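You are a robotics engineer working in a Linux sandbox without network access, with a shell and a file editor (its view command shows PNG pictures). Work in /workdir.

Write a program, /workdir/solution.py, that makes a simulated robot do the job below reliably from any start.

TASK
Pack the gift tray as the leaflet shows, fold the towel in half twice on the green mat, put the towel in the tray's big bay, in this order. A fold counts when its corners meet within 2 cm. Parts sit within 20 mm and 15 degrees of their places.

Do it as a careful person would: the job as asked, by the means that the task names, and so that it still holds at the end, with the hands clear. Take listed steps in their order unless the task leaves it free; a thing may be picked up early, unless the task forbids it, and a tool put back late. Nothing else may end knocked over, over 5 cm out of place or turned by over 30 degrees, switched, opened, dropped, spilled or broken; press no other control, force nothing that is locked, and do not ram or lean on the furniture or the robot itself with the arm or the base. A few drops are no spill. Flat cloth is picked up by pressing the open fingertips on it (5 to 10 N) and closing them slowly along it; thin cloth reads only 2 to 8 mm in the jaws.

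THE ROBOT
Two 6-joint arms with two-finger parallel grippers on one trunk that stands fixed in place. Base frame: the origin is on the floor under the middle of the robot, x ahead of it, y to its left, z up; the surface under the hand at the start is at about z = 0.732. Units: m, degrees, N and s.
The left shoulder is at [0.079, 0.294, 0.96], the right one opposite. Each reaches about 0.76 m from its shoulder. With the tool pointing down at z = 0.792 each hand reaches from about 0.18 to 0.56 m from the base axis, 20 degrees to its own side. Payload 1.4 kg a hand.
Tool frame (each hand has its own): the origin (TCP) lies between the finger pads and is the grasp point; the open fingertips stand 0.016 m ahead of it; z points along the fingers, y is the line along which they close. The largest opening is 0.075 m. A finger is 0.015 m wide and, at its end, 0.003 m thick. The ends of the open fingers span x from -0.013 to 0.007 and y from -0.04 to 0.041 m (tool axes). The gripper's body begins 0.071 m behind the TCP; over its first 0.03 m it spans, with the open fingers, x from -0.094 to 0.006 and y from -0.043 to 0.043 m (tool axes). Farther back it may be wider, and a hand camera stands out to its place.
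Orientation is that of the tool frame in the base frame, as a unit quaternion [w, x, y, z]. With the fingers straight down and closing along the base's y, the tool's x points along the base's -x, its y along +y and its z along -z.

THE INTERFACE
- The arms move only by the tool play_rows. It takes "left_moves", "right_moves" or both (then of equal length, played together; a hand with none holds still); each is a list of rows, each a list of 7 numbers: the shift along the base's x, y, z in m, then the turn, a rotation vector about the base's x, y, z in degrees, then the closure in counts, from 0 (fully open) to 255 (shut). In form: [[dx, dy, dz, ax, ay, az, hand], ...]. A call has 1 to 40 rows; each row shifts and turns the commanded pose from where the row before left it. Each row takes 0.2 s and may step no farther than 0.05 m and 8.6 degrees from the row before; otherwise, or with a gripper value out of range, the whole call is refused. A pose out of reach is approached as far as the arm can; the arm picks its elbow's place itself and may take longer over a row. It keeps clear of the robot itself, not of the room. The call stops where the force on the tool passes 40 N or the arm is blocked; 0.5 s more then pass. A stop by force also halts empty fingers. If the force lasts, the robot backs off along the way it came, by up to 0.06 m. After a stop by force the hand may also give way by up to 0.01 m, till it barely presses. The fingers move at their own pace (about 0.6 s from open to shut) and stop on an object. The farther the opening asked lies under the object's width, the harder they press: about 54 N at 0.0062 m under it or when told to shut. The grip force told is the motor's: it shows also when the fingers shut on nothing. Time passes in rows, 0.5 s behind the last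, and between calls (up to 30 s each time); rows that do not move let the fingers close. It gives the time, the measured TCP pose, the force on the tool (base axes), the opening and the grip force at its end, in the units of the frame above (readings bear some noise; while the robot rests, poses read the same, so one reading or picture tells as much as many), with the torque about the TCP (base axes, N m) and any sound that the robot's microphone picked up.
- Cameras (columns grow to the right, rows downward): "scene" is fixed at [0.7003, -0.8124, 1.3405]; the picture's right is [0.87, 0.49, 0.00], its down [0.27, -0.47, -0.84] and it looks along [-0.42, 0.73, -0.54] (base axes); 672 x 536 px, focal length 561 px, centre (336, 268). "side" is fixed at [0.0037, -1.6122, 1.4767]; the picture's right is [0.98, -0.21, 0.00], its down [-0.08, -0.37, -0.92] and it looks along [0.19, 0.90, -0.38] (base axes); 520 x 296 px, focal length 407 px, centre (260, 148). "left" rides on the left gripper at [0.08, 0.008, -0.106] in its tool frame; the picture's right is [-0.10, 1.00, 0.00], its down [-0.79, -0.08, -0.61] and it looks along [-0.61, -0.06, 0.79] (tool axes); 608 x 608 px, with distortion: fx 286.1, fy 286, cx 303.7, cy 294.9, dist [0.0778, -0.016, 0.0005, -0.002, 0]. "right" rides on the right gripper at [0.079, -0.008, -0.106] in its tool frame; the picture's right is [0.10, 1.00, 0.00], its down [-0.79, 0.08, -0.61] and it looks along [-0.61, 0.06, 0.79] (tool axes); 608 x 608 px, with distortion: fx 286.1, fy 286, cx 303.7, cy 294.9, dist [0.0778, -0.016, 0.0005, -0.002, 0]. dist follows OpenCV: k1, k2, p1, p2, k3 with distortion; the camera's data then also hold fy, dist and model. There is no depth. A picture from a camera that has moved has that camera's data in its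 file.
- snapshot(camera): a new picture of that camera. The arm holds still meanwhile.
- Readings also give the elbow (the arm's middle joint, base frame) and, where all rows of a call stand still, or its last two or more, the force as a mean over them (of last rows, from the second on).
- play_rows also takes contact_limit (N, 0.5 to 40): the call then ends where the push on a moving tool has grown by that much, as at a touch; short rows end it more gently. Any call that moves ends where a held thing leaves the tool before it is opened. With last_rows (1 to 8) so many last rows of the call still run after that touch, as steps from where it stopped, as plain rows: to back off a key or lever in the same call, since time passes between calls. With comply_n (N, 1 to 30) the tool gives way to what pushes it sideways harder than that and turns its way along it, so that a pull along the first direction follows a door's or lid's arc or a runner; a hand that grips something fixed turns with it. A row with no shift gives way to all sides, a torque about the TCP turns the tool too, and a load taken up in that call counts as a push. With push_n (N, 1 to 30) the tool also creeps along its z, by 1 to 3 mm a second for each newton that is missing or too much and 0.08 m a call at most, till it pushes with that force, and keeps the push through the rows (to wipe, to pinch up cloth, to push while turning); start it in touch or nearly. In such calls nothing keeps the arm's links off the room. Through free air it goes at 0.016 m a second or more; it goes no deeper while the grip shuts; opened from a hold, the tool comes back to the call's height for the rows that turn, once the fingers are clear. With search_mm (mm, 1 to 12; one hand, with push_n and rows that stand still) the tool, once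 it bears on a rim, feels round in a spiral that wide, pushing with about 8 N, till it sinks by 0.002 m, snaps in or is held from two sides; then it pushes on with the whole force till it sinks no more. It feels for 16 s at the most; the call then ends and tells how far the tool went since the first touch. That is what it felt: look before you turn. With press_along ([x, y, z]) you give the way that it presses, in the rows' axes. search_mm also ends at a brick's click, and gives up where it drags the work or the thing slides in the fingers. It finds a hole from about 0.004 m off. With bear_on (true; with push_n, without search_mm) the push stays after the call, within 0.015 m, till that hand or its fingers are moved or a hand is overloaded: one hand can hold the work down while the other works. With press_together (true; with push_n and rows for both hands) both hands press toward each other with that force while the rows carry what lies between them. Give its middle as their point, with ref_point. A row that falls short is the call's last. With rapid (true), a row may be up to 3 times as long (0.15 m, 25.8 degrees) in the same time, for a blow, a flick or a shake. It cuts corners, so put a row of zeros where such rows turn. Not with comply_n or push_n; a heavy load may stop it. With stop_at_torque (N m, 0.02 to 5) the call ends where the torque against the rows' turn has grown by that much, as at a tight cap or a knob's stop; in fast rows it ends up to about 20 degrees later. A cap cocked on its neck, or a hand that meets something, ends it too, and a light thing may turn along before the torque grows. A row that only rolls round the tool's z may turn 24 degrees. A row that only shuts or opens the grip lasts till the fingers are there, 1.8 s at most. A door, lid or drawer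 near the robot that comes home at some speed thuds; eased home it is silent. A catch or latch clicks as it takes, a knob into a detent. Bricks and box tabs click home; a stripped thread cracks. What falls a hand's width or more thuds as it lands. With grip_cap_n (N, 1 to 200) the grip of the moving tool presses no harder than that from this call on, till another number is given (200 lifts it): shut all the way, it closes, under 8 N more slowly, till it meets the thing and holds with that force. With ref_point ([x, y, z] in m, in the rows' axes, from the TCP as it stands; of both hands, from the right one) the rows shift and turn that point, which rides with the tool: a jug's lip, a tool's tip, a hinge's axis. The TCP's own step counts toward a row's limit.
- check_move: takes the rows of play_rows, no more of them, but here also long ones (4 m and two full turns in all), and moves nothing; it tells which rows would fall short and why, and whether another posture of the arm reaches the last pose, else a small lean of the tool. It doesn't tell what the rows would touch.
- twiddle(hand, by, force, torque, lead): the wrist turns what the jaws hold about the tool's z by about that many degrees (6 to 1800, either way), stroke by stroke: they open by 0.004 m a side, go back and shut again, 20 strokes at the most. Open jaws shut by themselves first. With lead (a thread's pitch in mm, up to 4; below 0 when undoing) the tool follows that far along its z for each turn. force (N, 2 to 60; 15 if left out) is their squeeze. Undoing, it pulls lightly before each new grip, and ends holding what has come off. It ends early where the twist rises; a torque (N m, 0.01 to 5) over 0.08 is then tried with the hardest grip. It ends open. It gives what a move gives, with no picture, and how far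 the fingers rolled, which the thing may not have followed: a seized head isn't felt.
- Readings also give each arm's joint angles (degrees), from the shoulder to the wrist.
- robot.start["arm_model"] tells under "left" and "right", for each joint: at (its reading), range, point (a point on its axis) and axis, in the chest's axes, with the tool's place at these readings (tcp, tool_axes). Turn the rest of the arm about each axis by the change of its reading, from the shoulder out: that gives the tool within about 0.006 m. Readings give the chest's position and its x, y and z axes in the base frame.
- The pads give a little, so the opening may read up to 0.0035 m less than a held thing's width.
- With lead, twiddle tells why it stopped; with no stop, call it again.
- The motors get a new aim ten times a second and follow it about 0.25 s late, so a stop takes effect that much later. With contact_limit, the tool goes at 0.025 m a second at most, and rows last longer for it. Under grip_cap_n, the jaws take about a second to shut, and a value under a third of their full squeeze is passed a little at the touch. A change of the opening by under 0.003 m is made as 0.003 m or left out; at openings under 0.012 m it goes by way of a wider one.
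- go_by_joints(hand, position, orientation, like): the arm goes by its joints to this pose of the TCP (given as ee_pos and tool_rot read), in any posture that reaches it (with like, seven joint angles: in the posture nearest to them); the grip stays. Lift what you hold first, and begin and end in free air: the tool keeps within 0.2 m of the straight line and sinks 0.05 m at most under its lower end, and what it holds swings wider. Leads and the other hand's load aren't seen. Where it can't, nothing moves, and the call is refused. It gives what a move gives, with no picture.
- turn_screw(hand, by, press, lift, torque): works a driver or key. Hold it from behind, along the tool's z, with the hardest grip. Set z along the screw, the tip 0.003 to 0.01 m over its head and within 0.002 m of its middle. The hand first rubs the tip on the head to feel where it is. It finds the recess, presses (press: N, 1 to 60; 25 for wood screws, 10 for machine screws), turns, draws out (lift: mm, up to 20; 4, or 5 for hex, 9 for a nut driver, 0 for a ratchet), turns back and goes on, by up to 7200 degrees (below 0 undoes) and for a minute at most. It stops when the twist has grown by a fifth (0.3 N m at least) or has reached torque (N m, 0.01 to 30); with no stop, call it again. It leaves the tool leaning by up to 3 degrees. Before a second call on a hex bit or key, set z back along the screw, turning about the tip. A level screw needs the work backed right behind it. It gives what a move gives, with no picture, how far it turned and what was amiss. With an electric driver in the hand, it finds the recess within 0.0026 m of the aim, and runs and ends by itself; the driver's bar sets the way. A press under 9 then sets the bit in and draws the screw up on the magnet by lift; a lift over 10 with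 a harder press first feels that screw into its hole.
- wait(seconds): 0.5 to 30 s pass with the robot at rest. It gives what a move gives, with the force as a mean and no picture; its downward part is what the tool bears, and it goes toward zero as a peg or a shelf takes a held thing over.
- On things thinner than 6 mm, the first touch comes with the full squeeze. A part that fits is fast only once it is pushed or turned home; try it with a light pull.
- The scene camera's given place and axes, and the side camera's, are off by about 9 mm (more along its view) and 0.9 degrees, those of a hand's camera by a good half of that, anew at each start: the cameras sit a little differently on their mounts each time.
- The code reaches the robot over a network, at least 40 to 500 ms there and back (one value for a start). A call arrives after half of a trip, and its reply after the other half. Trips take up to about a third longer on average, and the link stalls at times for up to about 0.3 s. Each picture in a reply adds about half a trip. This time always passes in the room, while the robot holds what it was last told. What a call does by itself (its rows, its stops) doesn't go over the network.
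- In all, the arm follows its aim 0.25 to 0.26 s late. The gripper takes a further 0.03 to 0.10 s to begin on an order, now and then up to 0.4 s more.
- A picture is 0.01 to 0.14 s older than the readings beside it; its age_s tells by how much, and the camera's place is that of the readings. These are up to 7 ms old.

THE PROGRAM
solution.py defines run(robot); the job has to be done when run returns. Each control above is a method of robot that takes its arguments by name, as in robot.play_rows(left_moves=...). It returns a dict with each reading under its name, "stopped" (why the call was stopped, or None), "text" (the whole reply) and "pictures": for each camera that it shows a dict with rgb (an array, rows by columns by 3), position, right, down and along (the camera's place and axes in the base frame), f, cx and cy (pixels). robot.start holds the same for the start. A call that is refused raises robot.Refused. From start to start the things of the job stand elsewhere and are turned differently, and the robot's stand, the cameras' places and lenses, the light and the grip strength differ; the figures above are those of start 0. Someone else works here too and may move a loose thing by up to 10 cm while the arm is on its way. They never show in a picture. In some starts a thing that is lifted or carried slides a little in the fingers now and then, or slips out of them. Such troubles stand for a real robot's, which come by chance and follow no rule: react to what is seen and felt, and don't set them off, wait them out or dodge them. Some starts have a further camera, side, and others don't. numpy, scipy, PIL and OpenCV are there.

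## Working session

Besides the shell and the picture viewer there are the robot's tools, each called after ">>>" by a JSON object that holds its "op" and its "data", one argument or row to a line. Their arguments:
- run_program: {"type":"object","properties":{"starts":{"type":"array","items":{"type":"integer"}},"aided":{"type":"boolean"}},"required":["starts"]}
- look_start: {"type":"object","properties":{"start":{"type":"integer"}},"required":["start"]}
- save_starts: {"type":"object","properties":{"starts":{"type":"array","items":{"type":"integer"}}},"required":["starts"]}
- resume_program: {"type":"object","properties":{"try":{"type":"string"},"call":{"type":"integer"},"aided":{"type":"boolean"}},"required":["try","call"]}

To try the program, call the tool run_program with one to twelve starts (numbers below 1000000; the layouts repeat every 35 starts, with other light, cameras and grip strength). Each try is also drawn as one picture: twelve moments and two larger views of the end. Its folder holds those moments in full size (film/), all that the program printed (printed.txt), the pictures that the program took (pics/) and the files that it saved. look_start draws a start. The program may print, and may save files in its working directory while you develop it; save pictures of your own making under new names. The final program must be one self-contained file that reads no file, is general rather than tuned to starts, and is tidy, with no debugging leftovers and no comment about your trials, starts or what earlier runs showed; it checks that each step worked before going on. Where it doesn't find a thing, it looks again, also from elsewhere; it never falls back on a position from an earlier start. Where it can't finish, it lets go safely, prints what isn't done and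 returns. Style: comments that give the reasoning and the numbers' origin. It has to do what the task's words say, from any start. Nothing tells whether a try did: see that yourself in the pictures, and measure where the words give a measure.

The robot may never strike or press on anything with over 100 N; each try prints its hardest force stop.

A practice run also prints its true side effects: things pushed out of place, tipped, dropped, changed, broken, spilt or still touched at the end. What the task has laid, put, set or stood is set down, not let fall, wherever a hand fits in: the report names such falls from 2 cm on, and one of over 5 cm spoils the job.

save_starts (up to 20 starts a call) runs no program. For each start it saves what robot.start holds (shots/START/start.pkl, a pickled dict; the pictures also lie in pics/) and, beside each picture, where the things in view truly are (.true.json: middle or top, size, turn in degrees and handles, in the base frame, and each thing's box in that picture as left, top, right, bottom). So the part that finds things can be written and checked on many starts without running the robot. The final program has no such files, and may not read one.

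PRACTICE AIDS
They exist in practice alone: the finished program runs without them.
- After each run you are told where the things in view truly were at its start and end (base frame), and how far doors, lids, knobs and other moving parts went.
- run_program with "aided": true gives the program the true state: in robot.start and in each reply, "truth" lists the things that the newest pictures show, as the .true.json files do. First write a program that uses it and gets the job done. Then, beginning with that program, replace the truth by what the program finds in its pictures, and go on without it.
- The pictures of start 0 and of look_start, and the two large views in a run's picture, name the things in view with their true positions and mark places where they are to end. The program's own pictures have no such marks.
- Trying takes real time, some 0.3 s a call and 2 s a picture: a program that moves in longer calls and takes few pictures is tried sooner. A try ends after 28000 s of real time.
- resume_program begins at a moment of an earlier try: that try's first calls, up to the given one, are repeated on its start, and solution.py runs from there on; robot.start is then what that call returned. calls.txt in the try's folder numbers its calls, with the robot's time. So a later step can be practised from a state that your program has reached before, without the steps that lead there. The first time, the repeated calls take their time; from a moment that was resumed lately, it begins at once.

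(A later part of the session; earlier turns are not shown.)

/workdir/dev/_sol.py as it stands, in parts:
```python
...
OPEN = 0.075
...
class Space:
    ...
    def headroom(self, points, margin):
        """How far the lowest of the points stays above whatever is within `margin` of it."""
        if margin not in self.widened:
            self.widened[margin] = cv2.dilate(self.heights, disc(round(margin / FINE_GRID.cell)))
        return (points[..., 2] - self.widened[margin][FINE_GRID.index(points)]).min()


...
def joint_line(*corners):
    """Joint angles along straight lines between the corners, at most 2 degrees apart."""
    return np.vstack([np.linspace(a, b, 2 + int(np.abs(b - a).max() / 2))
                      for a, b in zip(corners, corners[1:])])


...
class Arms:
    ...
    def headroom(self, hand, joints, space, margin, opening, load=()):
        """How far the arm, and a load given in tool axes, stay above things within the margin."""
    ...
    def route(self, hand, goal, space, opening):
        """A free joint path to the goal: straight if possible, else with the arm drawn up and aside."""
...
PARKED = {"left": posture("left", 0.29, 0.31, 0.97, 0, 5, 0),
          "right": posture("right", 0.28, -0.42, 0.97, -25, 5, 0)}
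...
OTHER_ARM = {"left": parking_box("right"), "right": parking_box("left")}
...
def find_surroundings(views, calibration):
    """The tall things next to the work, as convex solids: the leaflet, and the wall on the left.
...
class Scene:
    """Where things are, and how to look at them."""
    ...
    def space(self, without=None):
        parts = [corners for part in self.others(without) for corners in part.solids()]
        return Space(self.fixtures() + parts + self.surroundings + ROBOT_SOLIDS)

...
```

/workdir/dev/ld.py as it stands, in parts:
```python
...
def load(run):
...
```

```bash
cd /workdir; tail -42 runs/042_start33/out.txt | cut -c1-220; cat src/j_pack.py
```

```text
#200 snap left idx 62 (1.4)
#201 t342.2 (543+2.6) 7  l [0.2888, 0.3103, 0.966] [ -2  -4 111  68  90  -2] F [0.7, -0.5, -1.1] w 0.0751 0.0  
#202 t346.2 (546+4.0) 17  r [0.3064, 0.0896, 0.8862] [57 28 93 31 87 -2] F [3.1, 4.0, 0.2] w 0.0751 0.0  
#203 snap right idx 63 (1.4)
EXAMINED right slide True [0.344 0.135 0.767]
SEARCHED right slide (344,134,736|22 t0) err [-3  0 -1] yaw 2 truetilt 0 4s
PLAN right slide right c4.0 tilt3 pin [-36.   0.  14.] hd0 w60 o75 goal (322,-424,735|0 t0) 0.6s
#204 t358.0 (554+8.8) 39  r [0.3065, 0.1185, 0.8425] [56 65 37 76 90 35] F [-3.3, -4.6, -1.1] w 0.0751 0.0  
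#205 snap right idx 64 (1.2)
RECHECK right slide True (343,135,736|22 t0) err [-4  1 -1] yaw 2 truetilt 0 q0.75 s1.00 
#206 t361.5 (564+1.9) 13  r [0.3046, 0.1186, 0.7968] [57 67 43 69 90 35] F [0.6, -0.9, 1.0] w 0.0751 0.1  
#207 snap right idx 65 (1.4)
RECHECK right slide True (336,138,736|21 t0) err [-11   4  -1] yaw 0 truetilt 0 q0.83 s0.99 
FAILED approach right slide
PLAN right slide right c6.2 tilt0 pin [-60.   0.  14.] hd0 w57 o75 goal (322,-424,735|0 t0) 0.9s
LOSE right slide [0.336 0.138 0.767]
#208 t365.9 (569+2.3) 11  r [0.3025, 0.1153, 0.8303] [57 66 36 77 90 35] F [-0.8, -0.3, -1.2] w 0.0751 0.1  
#209 t370.7 (572+2.8) 19  r [0.2818, -0.419, 0.9767] [-28   0 104  70  90  -3] F [2.6, -0.3, 1.2] w 0.0751 0.0  
#210 t372.9 (575+1.3) 8  l [0.3006, 0.1572, 0.911] [ 30   0 119  46  86 -10] F [-0.4, 0.2, 1.1] w 0.0751 0.1  
#211 snap left idx 66 (1.3)
#212 t376.5 (578+1.9) 8  l [0.2907, 0.3088, 0.9645] [ -2  -3 111  68  89  -3] F [-0.4, -0.7, -1.3] w 0.0751 0.0  
#213 t380.6 (580+2.3) 17  r [0.3044, 0.0928, 0.8842] [57 29 92 30 87 -1] F [-2.4, -2.5, -0.4] w 0.0751 0.0  
#214 snap right idx 67 (1.4)
EXAMINED right slide True [0.342 0.137 0.767]
SEARCHED right slide (345,134,736|22 t0) err [-3  0 -1] yaw 2 truetilt 0 4s
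PLAN right slide right c4.0 tilt3 pin [-36.   0.  14.] hd0 w60 o75 goal (322,-424,735|0 t0) 0.5s
#215 t384.7 (587+2.1) 3  l [0.288, 0.3111, 0.9699] [ -2  -4 110  69  90  -2] F [0.5, -0.8, -0.2] w 0.0751 0.1  
#216 t393.4 (589+4.7) 39  r [0.3052, 0.1193, 0.8418] [57 65 36 77 90 35] F [0.8, 1.1, 0.9] w 0.0751 0.0  
#217 snap right idx 68 (1.2)
RECHECK right slide True (342,134,736|23 t0) err [-5  0 -1] yaw 3 truetilt 0 q0.70 s1.00 
#218 t396.9 (595+1.9) 13  r [0.3041, 0.1201, 0.7997] [57 67 42 69 90 35] F [0.2, -0.1, 1.0] w 0.0751 0.1  
#219 t399.1 (597+1.3) 8  r [0.3014, 0.1152, 0.7896] [57 67 45 68 90 35] F [1.1, 2.9, -0.5] w 0.0751 0.0  
#220 t401.4 (599+1.3) 8  r [0.3025, 0.1179, 0.795] [57 66 44 68 90 35] F [0.2, -2.2, -0.5] w 0.0751 0.1  
#221 snap right idx 69 (1.5)
RECHECK right slide True (337,138,736|25 t0) err [-10   4  -1] yaw 5 truetilt 0 q0.83 s0.97 
FAILED approach right slide
PLAN right slide right c7.1 tilt0 pin [-72.   0.  14.] hd0 w57 o75 goal (322,-424,735|0 t0) 0.7s
LOSE right slide [0.337 0.139 0.767]
#222 t405.5 (603+2.1) 11  r [0.3027, 0.1192, 0.8405] [57 66 35 78 90 35] F [0.4, 1.4, -0.4] w 0.0751 0.0  
RSS 424
#223 snap scene idx 70 (1.4)
PARTS left slide [-4.  3.] 1 right slide [ 26. 563.] 20 soap [ 15. 797.] -29 brush [ -5. 957.] 134 bottle [159. 753.] 58


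# ---------------------------------------------------------------------------------------------
# Packing the parts
# ---------------------------------------------------------------------------------------------

FOAM_SQUEEZED = 0.54      # the full grip squeezes a foam slide to this share of its width


class Slip(Exception):
    """The part has left the jaws."""


class Move:
    """One part taken up and set down by one hand, with a look before every step."""

    def __init__(self, scene, part, plan):
        self.scene, self.arms, self.part, self.plan, self.hand = scene, scene.arms, part, plan, plan.hand
        self.hold, self.width = part.grips[part.holds[plan.grip]], part.width(part.holds[plan.grip])
        self.squeezed = self.width * (FOAM_SQUEEZED if part.soft else 1.0)
        self.held = inverse(self.hold)          # the part's pose in the tool frame
        self.goal = inverse(self.arms.calibration.tray) @ plan.goal      # it moves with the tray

    def approach(self):
        """Bring the open jaws around the part, if it still lies as planned; tells whether they are."""
        arms, scene, hand, part = self.arms, self.scene, self.hand, self.part
        planned, grip = part.pose, part.grips[self.plan.grip]
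        heights = (max(HOVER, SAFE_Z - (planned @ grip)[2, 3]), HOVER)
        tool = next(tool for tool in (arms.above(hand, planned @ grip, h) for h in heights) if tool is not None)
        scene.go(hand, arms.reach(hand, [tool])[0], self.plan.opening)
        for height in (HOVER / 2, 0.0):
            if not scene.recheck(part, scene.look(hand)) or not part.is_near(planned, 0.008, 6):
                return False
            tool = arms.above(hand, part.pose @ grip, height)
            if tool is None:
                return False
            if not arms.arrive(hand, tool):      # the fingers have landed on something
                self.give_up_grip()
                return False
        return True

    def close(self):
        """Shut the jaws; tells whether they hold the part."""
        arms, hand, part = self.arms, self.hand, self.part
        # The jaws centre the part and turn it square; the rest of the hand's miss stays.
        miss = inverse(arms.tool(hand)) @ part.pose @ part.grips[self.plan.grip]
        self.held = shifted(self.held, miss[:3, 3] * (1, 0, 1))
        if not part.soft:
            arms.grip([hand], self.width - 0.002, rows=3)      # slowly, so as not to knock it
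        for _ in range(3):
            if not arms.grip([hand], 0.0, rows=2):
                break
        if -0.008 < arms.opening[hand] - self.squeezed < 0.015:
            return True
        arms.grip([hand], self.plan.opening, rows=3)
        self.give_up_grip()
        return False

    def give_up_grip(self):
        """Have the part looked at afresh, and prefer other pinches from now on."""
        if self.part.pose is not None:
            self.part.lose()
        self.part.grip_costs.reshape(-1, TILTS)[self.plan.grip // TILTS] += 3

    def check(self, result=None):
        """Pass on the result of a move, unless the jaws have shut on nothing."""
        if self.arms.opening[self.hand] < self.squeezed / 2:
            raise Slip()
        return result

    def has_slid(self):
        """See how the part sits in the jaws. Under 5 mm and 7 degrees, the eyes are as likely to err."""
        squeeze = self.arms.opening[self.hand] / self.width if self.part.soft else 1.0
        seen = self.scene.in_jaws(self.part, self.held, squeeze, self.scene.look(self.hand))
        distance, angle = gap(inverse(self.held), inverse(seen))
        if distance < 0.005 and angle < 7:
            self.held = shifted(self.held, 0.3 * carry(seen - self.held, self.part.middle))
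            return False
        self.held, self.hold = seen, inverse(seen)
        return True

    def find_way(self, to_towel):
        """A path for the lifted part to above its goal, or else to the next best one; None if none."""
        hand, tray, planner = self.hand, self.arms.calibration.tray, Planner(self.scene, self.part)
        start = shifted(self.arms.tool(hand), -CARRY_LIFTS[0] * UP)
        choices = [((tray @ self.goal)[None], 0.0), planner.relays([self.goal[:3, :3]])]
        if self.scene.in_tray(tray @ self.goal):
            choices = choices[1:] if to_towel else [choices[0], planner.places(), choices[1]]
        for (goals, costs), spare in itertools.product(choices, (0.0, 0.005)):
            goals = goals + spare * (pose(UP) - np.eye(4))       # the fingertips may now reach lower
            costs = costs + planner.strain(hand, goals, self.hold[None], room=0.5)[:, 0]
            way = planner.way(hand, start, self.hold, self.width, goals, costs)
            if way:
                self.goal = inverse(tray) @ goals[way[0]]
                return way[1]
        return None

    def carry(self, to_towel):
        """Take the lifted part over, on a new way whenever it has slid; tells whether it got there."""
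        arms, hand = self.arms, self.hand
        for _ in range(4):
            path = self.find_way(to_towel)
            if path is None:
                return False
            stopped = (self.check(arms.move({hand: [arms.calibration.true_tool(hand, path[0])]}, pace=0.3))
                       or self.check(arms.follow({hand: path}, pace=0.5)))
            if not (self.has_slid() or stopped):
                break
        return not stopped

    def lower(self):
        """Set the part down on its goal; tells whether it got all the way down."""
        arms, hand, tray = self.arms, self.hand, self.arms.calibration.tray
        goal, in_tray = tray @ self.goal @ inverse(self.held), self.scene.in_tray(tray @ self.goal)
        for height in (arms.tool(hand)[2, 3] - goal[2, 3], 0.008, 0.0):
            tool = arms.above(hand, goal, height)
            if tool is None:
                return False
            if not self.check(arms.arrive(hand, tool, strokes=2)):
                return height < 0.01 and not in_tray      # on the towel there is nothing else to meet
        if in_tray and self.part.nudge:
            self.check(arms.arrive(hand, shifted(goal, self.part.nudge * tray[:3, 1]), strokes=2))
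        return True

    def deliver(self):
        """Lift, carry and lower the part. What will not go into the tray is taken to the towel."""
        for misses in range(4):
            self.check(self.arms.rise(self.hand, CARRY_LIFTS[0], pace=0.25))
            self.has_slid()
            if not self.carry(to_towel=misses > 1):
                return False
            if self.lower():
                return True
        return False

    def put_down(self):
        """With no way to go, lower the part onto whatever is under it."""
        load = np.vstack([carry(self.held, self.part.surface), hand_points(round(self.width + RELEASE_SPARE, 3))])
        headroom = self.scene.space(without=self.part).headroom(carry(self.arms.tool(self.hand), load), 0.0)
        self.arms.rise(self.hand, -headroom, pace=0.2)

    def release(self, delivered):
        """Let go, and see whether the part stays as it was set down."""
        arms, scene, hand, part = self.arms, self.scene, self.hand, self.part
        if not delivered:
            self.put_down()
        position, axes = (arms.tool(hand) @ self.held)[:3, 3], (arms.calibration.tray @ self.goal)[:3, :3]
        expected = part.pose = scene.rested(part, pose(position, axes))
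        arms.grip([hand], min(self.width + RELEASE_SPARE + 0.002, OPEN), rows=2)
        arms.rise(hand, HOVER)
        view = scene.look(hand)
        if delivered:
            scene.recheck(part, view)
        if part.pose is not None:
            if not (delivered and part.is_near(expected, 0.009, 8)):
                part.lose()
            elif scene.in_tray(part.pose):
                scene.inspect(part, view)

    def run(self):
        try:
            if not (self.approach() and self.close()):
                return
        except Trouble:
            return self.give_up_grip()
        try:
            try:
                delivered = self.deliver()
            except Trouble:
                delivered = False
            self.release(delivered)
        except Slip:
            self.part.pose = self.arms.tool(self.hand) @ self.held
            self.part.lose()


def tug(scene, part, hand, tool, shift):
    """Move a part along the table with the shut fingertips: pressed on foam, or else from behind."""
    arms, planned = scene.arms, part.pose
    scene.go(hand, arms.reach(hand, [arms.above(hand, tool, HOVER)])[0], 0.0)
    if scene.recheck(part, scene.look(hand)) and part.is_near(planned, 0.008, 6):
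        tool = shifted(tool, (part.pose - planned)[:3, 3])
        if all(end is not None and arms.arrive(hand, end) for end in (arms.above(hand, tool, z) for z in (0.03, 0.002))):
            press = dict(push_n=4, press_along=[0, 0, -1]) if part.soft else {}
            arms.grip([hand], 0.0, rows=5, **press)
            arms.move({hand: [shifted(arms.tool(hand), shift)]}, pace=0.12, **press)
            part.pose = shifted(part.pose, shift)
        part.lose()


def clear_around(scene, part):
    """Move the nearest loose neighbour that can be taken onto the towel; tells whether one was."""
    loose = [other for other in scene.others(part) if not scene.is_packed(other)]
    for other in sorted(loose, key=lambda other: gap(other.pose, part.pose)[0]):
        planner = Planner(scene, other)
        plan = gap(other.pose, part.pose)[0] < 0.2 and planner.plan_either(*planner.relays())
        if plan:
            Move(scene, other, plan).run()
            return True
    return False


def pack(scene, part):
    """Bring one part to its place, in as many moves as that takes."""
    for _ in range(12):
        for lost in scene.parts:
            if lost.pose is None:
                scene.search(lost)
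        if scene.is_packed(part):
            return
        planner = Planner(scene, part)
        plan = planner.next_move()
        way = None if plan else planner.tug()
        if plan:
            Move(scene, part, plan).run()
        elif way:
            tug(scene, part, *way)
        elif not clear_around(scene, part):
            raise Trouble(f"no hand can take the {part.name}")
    raise Trouble(f"the {part.name} did not get to its place")
```

```bash
cd /workdir; cat src/i_plan.py; grep -E "^(PLAN|FAILED|RECHECK|SEARCHED|SLID|LOSE|INHAND)" runs/042_start33/out.txt | cut -c1-150 | head -60
```

```text
# ---------------------------------------------------------------------------------------------
# Planning how a part is moved
# ---------------------------------------------------------------------------------------------

HOVER = 0.060            # above the grip: the fingers are clear and the camera has the part in view
RELEASE_SPARE = 0.004    # the jaws open this much wider than the part to let it go
# How much wider than the part the jaws open to take it, the margin kept to its neighbours, and
# what settling for less costs.
APPROACHES = ((0.020, 0.006, 0.0), (0.014, 0.003, 1.5), (0.009, 0.002, 4.0), (0.006, 0.0, 7.0))
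# What slips out should not fall far, but what slides 2 cm down in the jaws must still clear the towel.
CARRY_LIFTS = (0.038, 0.048, 0.075, 0.095, 0.12)
RELAY_COST = 3.0
TUG = 0.045              # how far a part is drawn along where no grip is in reach

Plan = collections.namedtuple("Plan", "cost hand grip opening goal")


class Planner:
    """The ways in which the arms can move one part, with everything else as it lies now."""

    def __init__(self, scene, part):
        self.scene, self.arms, self.part = scene, scene.arms, part
        self.space = scene.space(without=part)

    def places(self):
        """The poses in the tray that look as the leaflet shows the part, with their costs.

        A part gives way to its neighbours by a few mm. Where the hand does not fit in, a small one
        may also be let go of askew or a few mm up.
        """
        part, leeway = self.part, [(0, y, 0, 0, 0.3 * abs(y)) for y in (0, -3, 3, -6)]
        if not (part.soft or part.round):
            leeway += [(x, 0, z, yaw, 3 + 0.5 * (z + abs(yaw)) - 0.2 * x)
                       for x, z, yaw in itertools.product((0, -3), (0, 3, 7), (0, -5, 5))]
        frames, costs = [], []
        for x, y, z, yaw, cost in leeway:
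            frames += [self.arms.calibration.tray @ flat_pose(*part.aim + (x * 1e-3, y * 1e-3), z * 1e-3, turn + yaw)
                       for turn in part.turns]
            tight = sum(self.space.headroom(carry(frames[-1], part.surface), margin) < -0.002
                        for margin in (0.0, 0.002, 0.004))
            costs += [cost + 1.5 * tight] * len(part.turns)
        return np.array(frames), np.array(costs) - min(costs)

    def relays(self, attitudes=(np.eye(3),)):
        """Free poses on the towel where one hand can leave the part for the other, with their costs."""
        part, mat = self.part, self.arms.calibration.mat
        frames, costs = [], []
        for attitude, x, y, yaw in itertools.product(attitudes, np.arange(-0.09, 0.1, 0.03),
                                                     np.arange(-0.15, 0.16, 0.05), range(0, 360, 20)):
            frame = pose((x, y, 0), rot_z(yaw) @ attitude)
            if (np.abs(carry(frame, part.surface)[:, :2]) < TOWEL_HALF - 0.012).all():
                frame = self.scene.rested(part, mat @ frame)
                if self.space.headroom(carry(frame, part.surface), 0.015) > -0.001:
                    frames.append(frame)
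                    costs.append(5 * math.hypot(x, y))
        return np.reshape(frames, (-1, 4, 4)), np.array(costs)

    def strain(self, hand, frames, grips, room=2.0):
        """For each frame and grip, how awkward the arm's posture is; infinite if out of reach."""
        tools = frames[:, None] @ grips
        joints = self.arms.calibration.rough_joints(hand, tools)
        rooms = joint_room(joints)
        tilt = np.degrees(np.arcsin(np.clip(-tools[..., 2, 0], -1, 1)))
        cost = (((tilt - 18) / 20) ** 2 + (joints[..., 5] / 70) ** 2 + (tools[..., 2, 1] / 0.15) ** 2
                + 20 / np.maximum(rooms, 1))
        return np.where((rooms > room) & (tools[..., 2, 2] < -0.4), cost, np.inf)

    def fits(self, hand, tool, opening, margin=0.0):
        """Whether the arm can come down to this pose, the jaws this far open."""
        joints = self.arms.calibration.joints_for(hand, tool)
        return (opening <= OPEN and joint_room(joints) > 1
                and self.arms.headroom(hand, joints, self.space, margin, opening) > 0.001
                and self.arms.above(hand, tool, HOVER) is not None)

    def approach(self, hand, grip):
        """The opening with which this grip can be taken, and its cost; None if it cannot."""
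        width = self.part.width(grip)
        for spare, margin, cost in APPROACHES if width < OPEN else ():
            opening = min(width + spare, OPEN)
            if self.fits(hand, self.part.pose @ self.part.grips[grip], opening, margin):
                return opening, cost + max(0.0, width - 0.061) * 500
        return None

    def carry_path(self, hand, start, goal, load, width):
        """The lowest free way from above one tool pose to above another, as joint angles."""
        base = ARM_BASE[hand] * (1, 1, 0)
        bearings = [math.degrees(math.atan2(tool[1, 3] - base[1], tool[0, 3] - base[0]))
                    for tool in (start, goal)]
        # The arm swings, and seen from it the tool goes in a line, bowed in or out if need be.
        # Swinging first takes the hand away from the wall; swinging last, from the leaflet.
        orders = (((0, 1), (0, 1)), ((0, 0.7), (0.35, 1)), ((0.35, 1), (0, 0.7)))
        for lift in CARRY_LIFTS:
            ends = [self.arms.above(hand, tool, lift) for tool in (start, goal)]
            if ends[0] is None or ends[1] is None:
                break
            ends = [inverse(pose(base, rot_z(bearing))) @ tool for bearing, tool in zip(bearings, ends)]
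            count = 6 + int(abs(bearings[1] - bearings[0]) / 2 + len(pose_line(*ends)) / 2)
            for bow, (swing, line) in itertools.product((0.0, -0.06, 0.06), orders):
                tools = [pose(base, rot_z(np.interp(share, swing, bearings)))
                         @ shifted(blend(*ends, np.interp(share, line, (0, 1))),
                                   (bow * math.sin(math.pi * share), 0, 0))
                         for share in np.linspace(0, 1, count)]
                if (joint_room(self.arms.calibration.rough_joints(hand, np.array(tools))) > 0).all():
                    path = self.arms.reach(hand, tools, room=-1.0)
                    if path is not None and self.arms.is_free(hand, path, self.space, width, load):
                        return path
        return None

    def way(self, hand, start, hold, width, goals, costs):
        """With the part in this hold, the cheapest goal that works out: its index and the path."""
        load = carry(inverse(hold), self.part.surface)
        rows = (row for row in np.argsort(costs)[:20]
                if costs[row] < np.inf and self.fits(hand, goals[row] @ hold, width + RELEASE_SPARE))
        for row in itertools.islice(rows, 2):
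            path = self.carry_path(hand, start, goals[row] @ hold, load, width)
            if path is not None:
                return row, path
        return None

    def plan(self, hand, goals, goal_costs):
        """The cheapest way for one hand to move the part to one of the goals; None if none."""
        part = self.part
        picks = self.strain(hand, part.pose[None], part.grips)[0] + part.grip_costs
        grips = np.flatnonzero(picks < picks.min() + 25)
        if not len(grips) or not len(goals):
            return None
        costs = picks[grips] + self.strain(hand, goals, part.grips[part.holds[grips]]) + goal_costs[:, None]
        best, tries = Plan(np.inf, hand, None, None, None), 0
        for column in np.argsort(costs.min(0)):
            grip, hold = grips[column], part.holds[grips[column]]
            if costs[:, column].min() >= best.cost or tries > 40:
                break
            approach = self.approach(hand, grip)
            if approach:
                totals = costs[:, column] + approach[1]
                tries += totals.min() < best.cost
                way = self.way(hand, part.pose @ part.grips[grip], part.grips[hold], part.width(hold),
                               goals, np.where(totals < best.cost, totals, np.inf))
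                if way:
                    best = Plan(totals[way[0]], hand, grip, approach[0], goals[way[0]])
        return best if best.cost < np.inf else None

    def plan_either(self, goals, costs):
        return min(filter(None, (self.plan(hand, goals, costs) for hand in HANDS)), default=None)

    def good_relays(self):
        """The relays, each with what it would cost the right hand to go on from there into the tray."""
        part, (places, place_costs) = self.part, self.places()
        square = np.flatnonzero(part.grip_costs < 4)
        endings = self.strain("right", places, part.grips[square]) + part.grip_costs[square] + place_costs[:, None]
        grips = {}
        for row, column in zip(*np.unravel_index(np.argsort(endings, axis=None), endings.shape)):
            if len(grips) == 24 or endings[row, column] > min(grips.values(), default=50) + 3:
                break
            grip = square[column]
            if self.fits("right", places[row] @ part.grips[grip], part.width(grip) + RELEASE_SPARE):
                grips.setdefault(grip, endings[row, column])
        relays, costs = self.relays()
        onward = self.strain("right", relays, part.grips[list(grips)]) + list(grips.values())
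        return relays, costs + RELAY_COST + onward.min(1, initial=60)

    def next_move(self):
        """Straight into the tray if the right hand can do that well, else by way of the towel."""
        direct = self.plan("right", *self.places())
        relays, costs = self.good_relays()
        useful = costs < min(direct.cost if direct else np.inf, costs.min(initial=60) + 6)
        plan = min(filter(None, (direct, self.plan_either(relays[useful], costs[useful]))), default=None)
        plan = plan or self.plan_either(relays, costs)
        if not plan and self.part.pose[2, 2] < 0.5:
            # Fallen over where it cannot be righted in one move, it is first laid on its side on the towel.
            plan = self.plan_either(*self.relays([turn for turn in self.part.topples if turn[2, 2] > -0.5]))
        return plan

    def tugs(self):
        """The shifts along the table after which the part could be taken, best first."""
        part, here, plans = self.part, self.part.pose, []
        front = min(carry(inverse(self.arms.calibration.mat) @ here, part.surface)[:, 0].min(), -MAT_HALF[0])
        for shift in (TUG * rot_z(angle)[:, 0] for angle in range(0, 360, 30)):
            swept = carry(here, part.surface) + np.array([shift / 2, shift])[:, None]
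            if (self.space.headroom(swept, 0.002) > -0.003
                    and carry(inverse(self.arms.calibration.mat), swept)[..., 0].min() >= front):
                part.pose = shifted(here, shift)
                plan = self.plan_either(*self.relays([here[:3, :3]]))
                plans += [(plan.cost, plan.hand, shift)] if plan else []
        part.pose = here
        return [plan[1:] for plan in sorted(plans, key=lambda plan: plan[0])]

    def touches(self, space, shift):
        """Where shut fingertips can move the part that way, with costs: on foam, or else behind it."""
        part, forward = self.part, unit(shift)
        ahead, aside = np.mgrid[-12:7, -4:5].reshape(2, -1) * part.radius / 8
        spots = carry(part.pose, part.middle) + ahead[:, None] * forward + aside[:, None] * np.cross(UP, forward)
        ground = self.space.heights[FINE_GRID.index(spots)]
        around = space.heights[FINE_GRID.index(spots[:, None] + LINK_BALL / 7)] - ground[:, None]    # 6 mm all round
        if part.soft:
            usable = (np.ptp(around, axis=1) < 0.004) & (around.min(1) > 0.015) & (around.max(1) < 0.036)
            spots[:, 2] = ground + around.max(1)
            aside = np.abs(aside) + np.abs(ahead - part.radius / 4)       # drawn from behind, it would turn
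        else:
            usable = (around.max(1) < 0.002) & (space.heights[FINE_GRID.index(spots + 0.015 * forward)] > ground + 0.008)
            spots[:, 2] = ground + 0.008
        return spots[usable], np.abs(aside[usable]) / part.radius * 10

    def tug(self):
        """A hand, its pose with the shut fingertips at the part, and a shift; None if there is none."""
        space, dent = self.scene.space(), 0.005 if self.part.soft else -0.002
        grips = np.array([tip_pose(np.zeros(3), *angles) for angles in itertools.product(
            range(0, 360, 15), range(-10, 51, 10), range(-60, 61, 10))])
        for hand, shift in self.tugs():
            spots, costs = self.touches(space, shift)
            costs = costs[:, None] + self.strain(hand, np.reshape([pose(s) for s in spots], (-1, 4, 4)), grips) / 10
            for row, column in zip(*np.unravel_index(np.argsort(costs, axis=None)[:1500], costs.shape)):
                tool = shifted(grips[column], spots[row])
                if (costs[row, column] < np.inf and space.headroom(carry(tool, hand_points(0.0)), 0.0) > -dent
                        and all(self.fits(hand, end, 0.0, 0.003) for end in (tool, shifted(tool, shift)))):
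                    return hand, tool, shift if self.part.soft else shift + 0.01 * unit(shift)
        return None
SEARCHED brush (447,558,730|133 t0) err [-1  0 -1] yaw -1 truetilt 0 5s
PLAN left slide left c7.2 tilt14 pin [-26.   0.  14.] hd180 w61 o75 goal (319,85,736|100 t0) 0.4s
LOSE soap [0.467 0.466 0.743]
RECHECK left slide False (297,540,730|164 t0) err [ 3  0 -1] yaw 1 truetilt 0 q0.99 s0.81 [('soap', 'q0.17 s1.00')]
FAILED approach left slide
SEARCHED soap (468,466,730|152 t0) err [0 2 0] yaw 1 truetilt 0 4s
PLAN left slide left c7.2 tilt14 pin [-26.   0.  14.] hd180 w61 o75 goal (319,85,736|100 t0) 0.3s
LOSE soap [0.468 0.466 0.743]
RECHECK left slide False (299,540,730|163 t0) err [ 5  0 -1] yaw 0 truetilt 0 q0.99 s0.74 [('soap', 'q0.20 s1.00')]
FAILED approach left slide
SEARCHED soap (467,466,730|152 t0) err [0 1 0] yaw 1 truetilt 0 5s
PLAN left slide left c7.2 tilt14 pin [-26.   0.  14.] hd180 w61 o75 goal (320,85,736|100 t0) 0.3s
RECHECK left slide True (298,540,730|164 t0) err [ 3  0 -1] yaw 1 truetilt 0 q0.99 s0.72 
RECHECK left slide True (295,541,730|163 t0) err [ 1  0 -1] yaw 0 truetilt 0 q1.00 s0.73 
INHAND left slide (291,538,766|163 t1) err [ 1  0 -1] yaw 0 truetilt 0 q0.98 s0.71 w 0.0322
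INHAND left slide (320,88,788|100 t0) err [ 0 -3  0] yaw -0 truetilt 1 q0.82 s0.72 w 0.0322
RECHECK left slide True (319,90,736|100 t0) err [-1  2 -1] yaw -0 truetilt 0 q0.69 s0.72 
PLAN left slide right c2.6 tilt12 pin [-26.   0.  14.] hd0 w62 o75 goal (321,-341,735|0 t0) 0.3s
RECHECK left slide True (315,90,736|100 t0) err [-5  2 -1] yaw -0 truetilt 0 q1.00 s1.00 
RECHECK left slide True (318,87,736|98 t0) err [-2 -1 -1] yaw -1 truetilt 0 q0.90 s1.00 
SLID left slide (314,95,762|98 t2) err [-2 11 -7] yaw -2 truetilt 1 q0.86 s0.97 w 0.0328
SLID left slide (350,134,772|60 t3) err [  5   6 -13] yaw -3 truetilt 3 q0.96 s0.97 w 0.0328
INHAND left slide (350,135,776|60 t0) err [  4   6 -15] yaw -3 truetilt 4 q0.94 s0.97 w 0.0328
RECHECK left slide True (343,127,736|60 t0) err [-1  0 -1] yaw -2 truetilt 0 q0.85 s1.00 
LOSE left slide [0.343 0.127 0.767]
SEARCHED left slide (342,130,736|63 t0) err [-2  3 -1] yaw 1 truetilt 0 3s
PLAN left slide right c2.4 tilt12 pin [-26.   0.  14.] hd0 w62 o75 goal (321,-341,735|0 t0) 0.3s
RECHECK left slide True (340,126,736|60 t0) err [-4 -1 -1] yaw -2 truetilt 0 q0.87 s1.00 
RECHECK left slide True (340,125,736|61 t0) err [-4 -2 -1] yaw -1 truetilt 0 q0.79 s1.00 
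SLID left slide (341,127,755|61 t4) err [  2   4 -11] yaw -1 truetilt 2 q0.90 s0.98 w 0.0326
INHAND left slide (349,135,774|60 t1) err [  3   3 -11] yaw -1 truetilt 2 q0.75 s0.98 w 0.0326
RECHECK left slide True (344,131,736|58 t0) err [-2  1 -1] yaw -3 truetilt 0 q0.85 s1.00 
PLAN left slide right c2.4 tilt12 pin [-26.   0.  14.] hd0 w62 o75 goal (321,-341,735|-0 t0) 0.4s
RECHECK left slide True (343,131,736|59 t0) err [-3  1 -1] yaw -2 truetilt 0 q0.88 s1.00 
RECHECK left slide True (342,128,736|59 t0) err [-4 -2 -1] yaw -2 truetilt 0 q0.80 s1.00 
SLID left slide (345,135,765|59 t0) err [ 2  3 -7] yaw -2 truetilt 2 q0.85 s0.97 w 0.0324
INHAND left slide (347,135,772|60 t0) err [ 2  3 -7] yaw -2 truetilt 1 q0.84 s0.96 w 0.0324
RECHECK left slide True (346,133,736|60 t0) err [-2  2 -1] yaw -1 truetilt 0 q0.87 s1.00 
PLAN left slide right c2.4 tilt12 pin [-26.   0.  14.] hd0 w62 o75 goal (321,-341,735|0 t0) 0.4s
RECHECK left slide True (346,134,736|59 t0) err [-2  3 -1] yaw -2 truetilt 0 q0.90 s1.00 
RECHECK left slide True (346,133,736|60 t0) err [-2  2 -1] yaw -1 truetilt 0 q0.83 s1.00 
SLID left slide (346,135,759|61 t2) err [ 2  4 -7] yaw -2 truetilt 2 q0.97 s0.97 w 0.0331
SLID left slide (318,-335,791|1 t3) err [ 3 -1 -4] yaw -1 truetilt 3 q0.85 s0.95 w 0.0329
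INHAND left slide (322,-339,776|0 t0) err [ 4 -1 -3] yaw -1 truetilt 1 q0.83 s0.95 w 0.0329
RECHECK left slide True (320,-339,735|1 t0) err [ 3  0 -1] yaw 0 truetilt 0 q0.92 s0.99 
PLAN right slide left c9.4 tilt-3 pin [-36.   0.  14.] hd0 w61 o75 goal (350,136,736|20 t0) 0.4s
RECHECK right slide True (295,410,730|-9 t0) err [ 0  1 -1] yaw -0 truetilt 0 q1.00 s1.00 
RECHECK right slide True (294,410,730|-9 t0) err [-1  1 -1] yaw -0 truetilt 0 q0.98 s0.92 
INHAND right slide (292,409,765|-9 t1) err [-2  1  0] yaw 1 truetilt 1 q0.94 s0.84 w 0.0322
SLID right slide (355,140,766|19 t4) err [  1   1 -10] yaw 0 truetilt 1 q0.99 s0.85 w 0.0322
INHAND right slide (350,134,773|20 t0) err [  0   1 -11] yaw 1 truetilt 4 q0.95 s0.85 w 0.0322
RECHECK right slide True (341,137,736|20 t0) err [-6  3 -1] yaw -1 truetilt 0 q0.60 s0.99 
LOSE right slide [0.341 0.137 0.767]
SEARCHED right slide (344,134,736|22 t0) err [-3  0 -1] yaw 2 truetilt 0 4s
PLAN right slide right c4.0 tilt3 pin [-36.   0.  14.] hd0 w60 o75 goal (322,-424,735|0 t0) 0.6s
RECHECK right slide True (343,135,736|22 t0) err [-4  1 -1] yaw 2 truetilt 0 q0.75 s1.00 
RECHECK right slide True (336,138,736|21 t0) err [-11   4  -1] yaw 0 truetilt 0 q0.83 s0.99 
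FAILED approach right slide
PLAN right slide right c6.2 tilt0 pin [-60.   0.  14.] hd0 w57 o75 goal (322,-424,735|0 t0) 0.9s
LOSE right slide [0.336 0.138 0.767]
```

```bash
cd /workdir; sed -n 51,256p src/h_scene.py
```

```text
    def in_tray(self, frame):
        return (np.abs(carry(inverse(self.arms.calibration.tray), frame[:3, 3])[:2]) < TRAY_HALF).all()

    def is_packed(self, part):
        """Within 13 mm and 10 degrees of its place: the task's 20 and 15, less the eyes' error."""
        place = self.arms.calibration.tray @ flat_pose(*part.place, 0, part.turns[0])
        return (part.pose is not None and part.is_near(place, 0.013, 10)
                and abs(part.pose[2, 3] - TRAY_FLOOR_Z) < 0.006)

    def rested(self, part, frame):
        """This pose, lowered or raised till the part stands on what is under its middle."""
        on_mat = np.abs(carry(inverse(self.arms.calibration.mat) @ frame, part.middle)[:2])
        ground = (TRAY_FLOOR_Z if self.in_tray(frame) else TOWEL_Z if (on_mat < TOWEL_HALF).all()
                  else MAT_Z if (on_mat < MAT_HALF).all() else TABLE_Z)
        return shifted(frame, (ground - carry(frame, part.corners)[:, 2].min()) * UP)

    # ---- Taking pictures

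    def go(self, hand, joints, opening=OPEN):
        """Take one hand to these joint angles, the other having got out of its way."""
        space = self.space()
        for other in HANDS:
            if other != hand:
                self.arms.travel(other, PARKED[other], space)
        self.arms.travel(hand, joints, space, opening)

    def look(self, hand):
        """A picture. It refines the calibration and, unless too close, shows whether the tray has been moved."""
        calibration, view = self.arms.calibration, self.arms.picture(hand)
        if view.camera[2, 3] > TRAY_TOP_Z + 0.12 and tray_misfit(view, calibration.place(Calibration.TRAY)) > 0.15:
            self.follow_tray(view)
        calibration.refine([view], (3, 2, 1, 1))
        return view

    def follow_tray(self, view):
        """Find the tray anew, if this view leaves no doubt where it is; what is in it goes along."""
        calibration = self.arms.calibration
        before, packed = calibration.tray, [part for part in self.others(None) if self.in_tray(part.pose)]
        trial = copy.deepcopy(calibration)
        trial.reset(Calibration.TRAY, rough_tray([view]), np.diag([20, 20, 4]) ** 2)
        trial.refine([view], COARSE_TO_FINE)
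        settled = np.diag(trial.covariance)[Calibration.TRAY].max() < 10 ** 2      # one edge alone leaves it at 20 mm
        if settled and tray_misfit(view, trial.place(Calibration.TRAY)) < 0.05 and gap(before, trial.tray)[0] < 0.12:
            calibration.state, calibration.covariance = trial.state, trial.covariance
            for part in packed:
                part.pose = calibration.tray @ inverse(before) @ part.pose

    def look_at(self, target, distance=0.24, unlike=None, steep=False):
        """A picture of a point from well above it; if asked, from straight above or unlike a given view."""
        arms, space, options = self.arms, self.space(), []
        for hand, heading, tilt, extra in itertools.product(HANDS, range(0, 360, 20), (-15, 0, 15, 30), (0, 0.08)):
            axes = tool_axes(heading, tilt)
            ray = axes @ SIGHT_LINE
            tool = pose(target - (distance + extra) * ray - axes @ nominal_mount(hand)[:3, 3], axes)
            joints = arms.calibration.rough_joints(hand, tool)
            if joint_room(joints) > 4 and tool[2, 3] > SAFE_Z:
                cost = 20 / joint_room(joints) + (joints[5] / 70) ** 2 + ((tilt - 5) / 25) ** 2
                cost += np.abs(joints - arms.joints[hand]).max() / 100 + 40 * extra
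                cost += 10 * steep * np.linalg.norm(ray[:2])
                if unlike is not None:
                    cost -= 8 * min(np.linalg.norm(ray - unit(target - unlike.camera[:3, 3])), 0.8)
                options.append((cost, hand, joints, target - np.linspace(0.1, distance)[:, None] * ray))
        for _, hand, joints, sight in sorted(options, key=lambda option: option[0]):
            if (space.headroom(sight, 0.0) > 0 and arms.headroom(hand, joints, space, 0.015, OPEN) > 0.015
                    and arms.route(hand, joints, space, OPEN) is not None):
                self.go(hand, joints)
                return self.look(hand)
        return None

    # ---- Finding parts in them

    def match(self, part, frame, views, solids, spreads=STANDING, axes=np.eye(3)):
        """The pose near this one that fits the views best, and how well it does."""
        for _ in range(3):
            screens = [facing_screen(view, part, frame, solids) for view in views]
            before, (frame, score) = frame, polish(part, frame, screens, axes, spreads)
            if part.round:      # a turn about its own axis cannot be seen
                frame = frame @ flat_pose(0, 0, 0, -yaw_of(inverse(before) @ frame))
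            if gap(before, frame)[0] < 0.008:
                break
        areas = np.array([screen.areas(part, frame) for screen in screens]) + 1e-9
        return Match(score, frame, score / areas[:, 0].sum(), (areas[:, 0] / areas[:, 1]).max())

    def in_jaws(self, part, held, squeeze, view):
        """The pose in the tool frame of a part that was held like this, squeezed to this share."""
        squeezed, solids = view.tool @ np.diag([1, squeeze, 1, 1]) @ held, self.backdrop(part)
        match, sunk = (self.match(part, shifted(squeezed, -depth * UP), [view], solids, IN_JAWS, view.tool[:3, :3])
                       for depth in (0.0, 0.016))
        # Having slid far down is the less likely, so it has to fit better by a fifth.
        screen, depth = facing_screen(view, part, squeezed, solids), carry(squeezed - sunk.pose, part.middle)[2]
        if depth > 0.012 and screen.score(part, sunk.pose) > 1.2 * abs(screen.score(part, match.pose)):
            match = sunk
        elif match.quality < 0.45:      # too little of it shows to tell
            return held
        return inverse(view.tool) @ match.pose @ np.linalg.inv(squeezed) @ view.tool @ held

    def match_anyhow(self, part, views, spot, solids, attitudes):
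        """The best match near a spot, with the part turned in any way about the vertical."""
        matches = []
        for attitude, first in itertools.product(attitudes, (0, 180)):      # heel and toe look much alike
            turns = [rot_z(first + yaw) @ attitude for yaw in range(0, 180, 10)]
            frames = [self.rested(part, pose(spot - turn @ part.middle, turn)) for turn in turns]
            best = sweep(part, views, frames, solids)
            matches.append(self.match(part, self.rested(part, best), views, solids))
        # Fallen over is the less likely, so it has to fit better by a twentieth.
        return max(matches, key=lambda match: match.score * (1.05 if match.pose[2, 2] > 0.9 else 1))

    def find(self, part, views, around, reach, attitudes=(np.eye(3),)):
        """The best match within reach of a point; None if there is no good one."""
        solids, matches = self.backdrop(part), []
        middle = np.r_[around[:2], TABLE_Z + part.middle[2]]
        for spot in likely_spots(part, views, middle, reach, solids)[:3]:
            near = [view for view in sorted(views, key=lambda view: -view.shows(spot))[:4] if view.shows(spot)]
            if near:
                matches.append(self.match_anyhow(part, near, spot, solids, attitudes))
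        matches = [match for match in matches if match.quality > GOOD_MATCH and match.seen > 0.4]
        return max(matches, key=lambda match: match.quality, default=None)

    def examine(self, part, spot, view):
        """Add a view of a spot from another side; tells whether the part is there, however it lies."""
        views = [view, self.look_at(spot, unlike=view) or view]
        flat = self.find(part, views, spot, 0.04, [np.eye(3)] + part.topples)
        if flat:
            part.pose = self.flat_or_leaning(part, flat, views)
        return bool(flat)

    def flat_or_leaning(self, part, flat, views):
        """Two views tell whether a part that matches lying flat does so, or leans on something."""
        leaning = self.match(part, flat.pose, views, self.backdrop(part), LEANING)
        raised = carry(leaning.pose, part.middle)[2] - carry(flat.pose, part.middle)[2]
        return leaning.pose if raised > 0.004 and leaning.score > 1.03 * flat.score else flat.pose

    def inspect(self, part, view):
        """Add a view from another side to see how a part has come to rest."""
        views = [view, self.look_at(carry(part.pose, part.middle), unlike=view) or view]
        part.pose = self.flat_or_leaning(part, self.match(part, part.pose, views, self.backdrop(part)), views)

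    def search(self, part):
        """Look for a part in more and more places, beginning where it was last."""
        calibration = self.arms.calibration
        for hand in HANDS:      # nothing low may move while it is not known where the part is
            if self.arms.tool(hand)[2, 3] < SAFE_Z - 0.01:
                self.arms.rise(hand, SAFE_Z - self.arms.tool(hand)[2, 3])
        spots = [carry(calibration.mat, (x, y, 0.015))
                 for y in (0.41, 0.27, 0.08, -0.12, -0.33, -0.52) for x in (-0.08, 0.08, 0.24 if y > 0.2 else 0)]
        if part.hint is not None:
            spots.sort(key=lambda spot: np.linalg.norm(spot - part.hint))
            spots.insert(0, np.r_[part.hint[:2], spots[0][2]])
        for spot in spots:
            view = self.look_at(spot, 0.28)
            match = view and self.find(part, [view], spot, 0.16, [np.eye(3)] + part.topples)
            spot = match and carry(match.pose, part.middle)
            if match and self.examine(part, spot, view if view.shows(spot) > 3.5 else self.look_at(spot) or view):
                if part.hint is not None and np.linalg.norm(carry(part.pose, part.middle) - part.hint) < 0.01:
                    part.false_alarms += 1
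                return
        raise Trouble(f"the {part.name} was not found")

    def recheck(self, part, view):
        """Update a part from a close view. Tells whether it and its neighbours are still there."""
        match = self.match(part, part.pose, [view], self.backdrop(part))
        if match.quality < GOOD_MATCH or gap(part.pose, match.pose)[0] > 0.015:
            part.lose()
            return False
        part.pose = match.pose
        for other in self.others(part):
            middle = carry(other.pose, other.middle)
            if other.false_alarms < 2 and view.shows(middle) > 3 and gap(other.pose, part.pose)[0] < 0.2:
                match = self.match(other, other.pose, [view], self.backdrop(other))
                if match.seen > 0.6 and (match.quality < GOOD_MATCH or gap(other.pose, match.pose)[0] > 0.015):
                    other.lose()
                    return False
        return True

    def tell_slides_apart(self, views):
        """Read LEFT and RIGHT on the heels, from nearer if need be, and name the slides by that."""
        slides, lead = self.parts[:2], 0.0
        for attempt in range(3):
            for slide, sign in zip(slides, (1, -1)):
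                heel = carry(slide.pose, WORD_MIDDLE)
                if attempt:
                    views = [self.look_at(heel, 0.2, views[-1] if attempt > 1 else None) or views[-1]]
                # A word that is there correlates by 0.45 to 0.9, anything else by 0.33 at most.
                scores = [read_heel(view, slide.pose) for view in views if view.shows(heel)]
                lead += sum(sign * (left - right) for left, right in scores if max(left, right) > 0.45)
            if abs(lead) > 0.4:
                break
        if abs(lead) < 0.2:
            raise Trouble("the left slide cannot be told from the right one")
        if lead < 0:
            slides[0].pose, slides[1].pose = slides[1].pose, slides[0].pose

    def explore(self):
        """Calibrate, and find everything. The parts are expected to the left of the mat."""
        views = survey(self.arms)
        calibration = self.arms.calibration
        self.surroundings = find_surroundings(views, calibration)
        self.stripes = find_stripes(views, calibration)
        for part in sorted(self.parts, key=lambda part: -part.radius):      # large ones hide small ones
            match = self.find(part, views, carry(calibration.mat, (0.08, 0.28, 0)), 0.28)
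            if match and match.quality > 0.55:
                part.pose = match.pose
            else:
                part.hint = match and carry(match.pose, part.middle)
                self.search(part)
        self.tell_slides_apart(views)
```

```bash
cd /workdir/dev; sed -n 1,30p t_plan.py; cat > t_33.py <<'E'
from t_plan import *
import sol
arms,V,d,G=load('042_start33')
sc=Scene(arms); views=[v for v in V[:17] if v.hand]; sc.surroundings=find_surroundings(views,arms.calibration)
poses=[e['poses'] for e in d['log'] if 'poses' in e][-1]
for p in sc.parts: p.pose=poses[p.name]
sc.parts[1].pose=None
sp=sc.space(); print(OTHER_ARM)
for J in ([57,66,36,77,90,35],[57.4,66.2,34.6,78.2,90,35],list(np.delete(d['log'][-1]['read']['right_joint angles'],2))):
    arms.joints['right']=np.array(J,float)
    print(J,arms.headroom('right',arms.joints['right'],sp,0,OPEN),arms.route('right',PARKED['right'],sp,OPEN) is not None)
    path=joint_line(arms.joints['right'],PARKED['right']); print([round(arms.headroom('right',j,sp,.01,OPEN),3) for j in path[:12]])
E
python3 t_33.py
```

```text
from ld import *
import json,glob,sys
def truth(s):
    T={}
    for k in (s,s+35):
        for f in glob.glob(f'../shots/{k}/pics/*.true.json'):
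            for t in json.load(open(f))['things']: T[t['name']]=t
    return T
def setup(s):
    T=truth(s); arms=Arms(FakeRobot(pickle.load(open(f'../shots/{s}/start.pkl','rb')))); m=T['green mat']['top']; c=arms.calibration
    c.state[48:]=[m[0]*1e3,m[1]*1e3,0,m[0]*1e3,m[1]*1e3-425,0]; sc=Scene(arms)
    L=T.get('leaflet',dict(centre=[m[0]+.33,m[1]-.15],yaw=-90))
    sc.surroundings=[carry(flat_pose(*L['centre'][:2],TABLE_Z,L['yaw']+90),LEAFLET),carry(c.mat,box_corners((-.6,.508,0),(.7,.9,1))),carry(c.tray,NEIGHBOURS)]
    for p,n in zip(sc.parts,NAMES): t=T[n]; p.pose=flat_pose(*t['centre'][:2],t['foot_top_z'][0],t['yaw']+(90 if 'slide' in n else 0))
    return sc
def desc(p,pl):
    g=p.grips[pl.grip]; tilt=np.degrees(np.arcsin(-(p.pose@g)[2,0])); pin=(g[:3,3]+g[:3,:3]@PINCH)*1e3
    return '%s c%.1f t%d h%d pin(%d,%d,%d) w%d o%d%s'%(pl.hand[0],pl.cost,tilt,round(np.degrees(np.arctan2(-g[0,1],g[1,1]))),*pin.round(),p.width(pl.grip)*1e3,pl.opening*1e3,' SKEW' if p.holds[pl.grip]!=pl.grip else '')
def why(sc,p):
    P=Planner(sc,p); st=P.strain('left',p.pose[None],p.grips)[0]; gs=np.flatnonzero(np.isfinite(st)); n=[]
    for sp in (Space([]),Space(sc.surroundings+ROBOT_SOLIDS),P.space): P.space=sp; n.append(sum(bool(P.approach('left',g)) for g in gs))
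    return f'({p.pose[0,3]:.3f},{p.pose[1,3]:.3f},{yaw_of(p.pose):.0f}) r={np.linalg.norm(p.pose[:2,3]-ARM_BASE["left"][:2]):.3f} ik {len(gs)} table/walls/all {n}'
if __name__=='__main__':
  for s in map(int,sys.argv[1:]):
    sc=setup(s); t=time.time(); L=[]
    for p in sc.parts:
        txt=p.name[:7]+':'; home=Planner(sc,p).places()[0][0]
        for k in range(3):
            pl=Planner(sc,p).next_move()
            if pl is None: 
{'left': (array([ 0.0147, -0.5323,  0.9336]), array([ 0.4361, -0.246 ,  1.288 ])), 'right': (array([-0.0032,  0.2285,  0.9336]), array([0.4577, 0.3915, 1.2873]))}
[57, 66, 36, 77, 90, 35] -1.0 False
[-1.0, -1.0, np.float64(0.087), np.float64(0.093), np.float64(0.099), np.float64(0.105), np.float64(0.111), np.float64(0.117), np.float64(0.122), np.float64(0.128), np.float64(0.133), np.float64(0.138)]
[57.4, 66.2, 34.6, 78.2, 90, 35] -1.0 False
[-1.0, -1.0, np.float64(0.092), np.float64(0.098), np.float64(0.103), np.float64(0.109), np.float64(0.115), np.float64(0.12), np.float64(0.126), np.float64(0.131), np.float64(0.136), np.float64(0.141)]
[np.float64(56.8), np.float64(65.8), np.float64(34.9), np.float64(77.6), np.float64(89.7), np.float64(35.1)] -1.0 False
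[-1.0, -1.0, np.float64(0.094), np.float64(0.1), np.float64(0.105), np.float64(0.111), np.float64(0.116), np.float64(0.122), np.float64(0.127), np.float64(0.132), np.float64(0.137), np.float64(0.143)]
```

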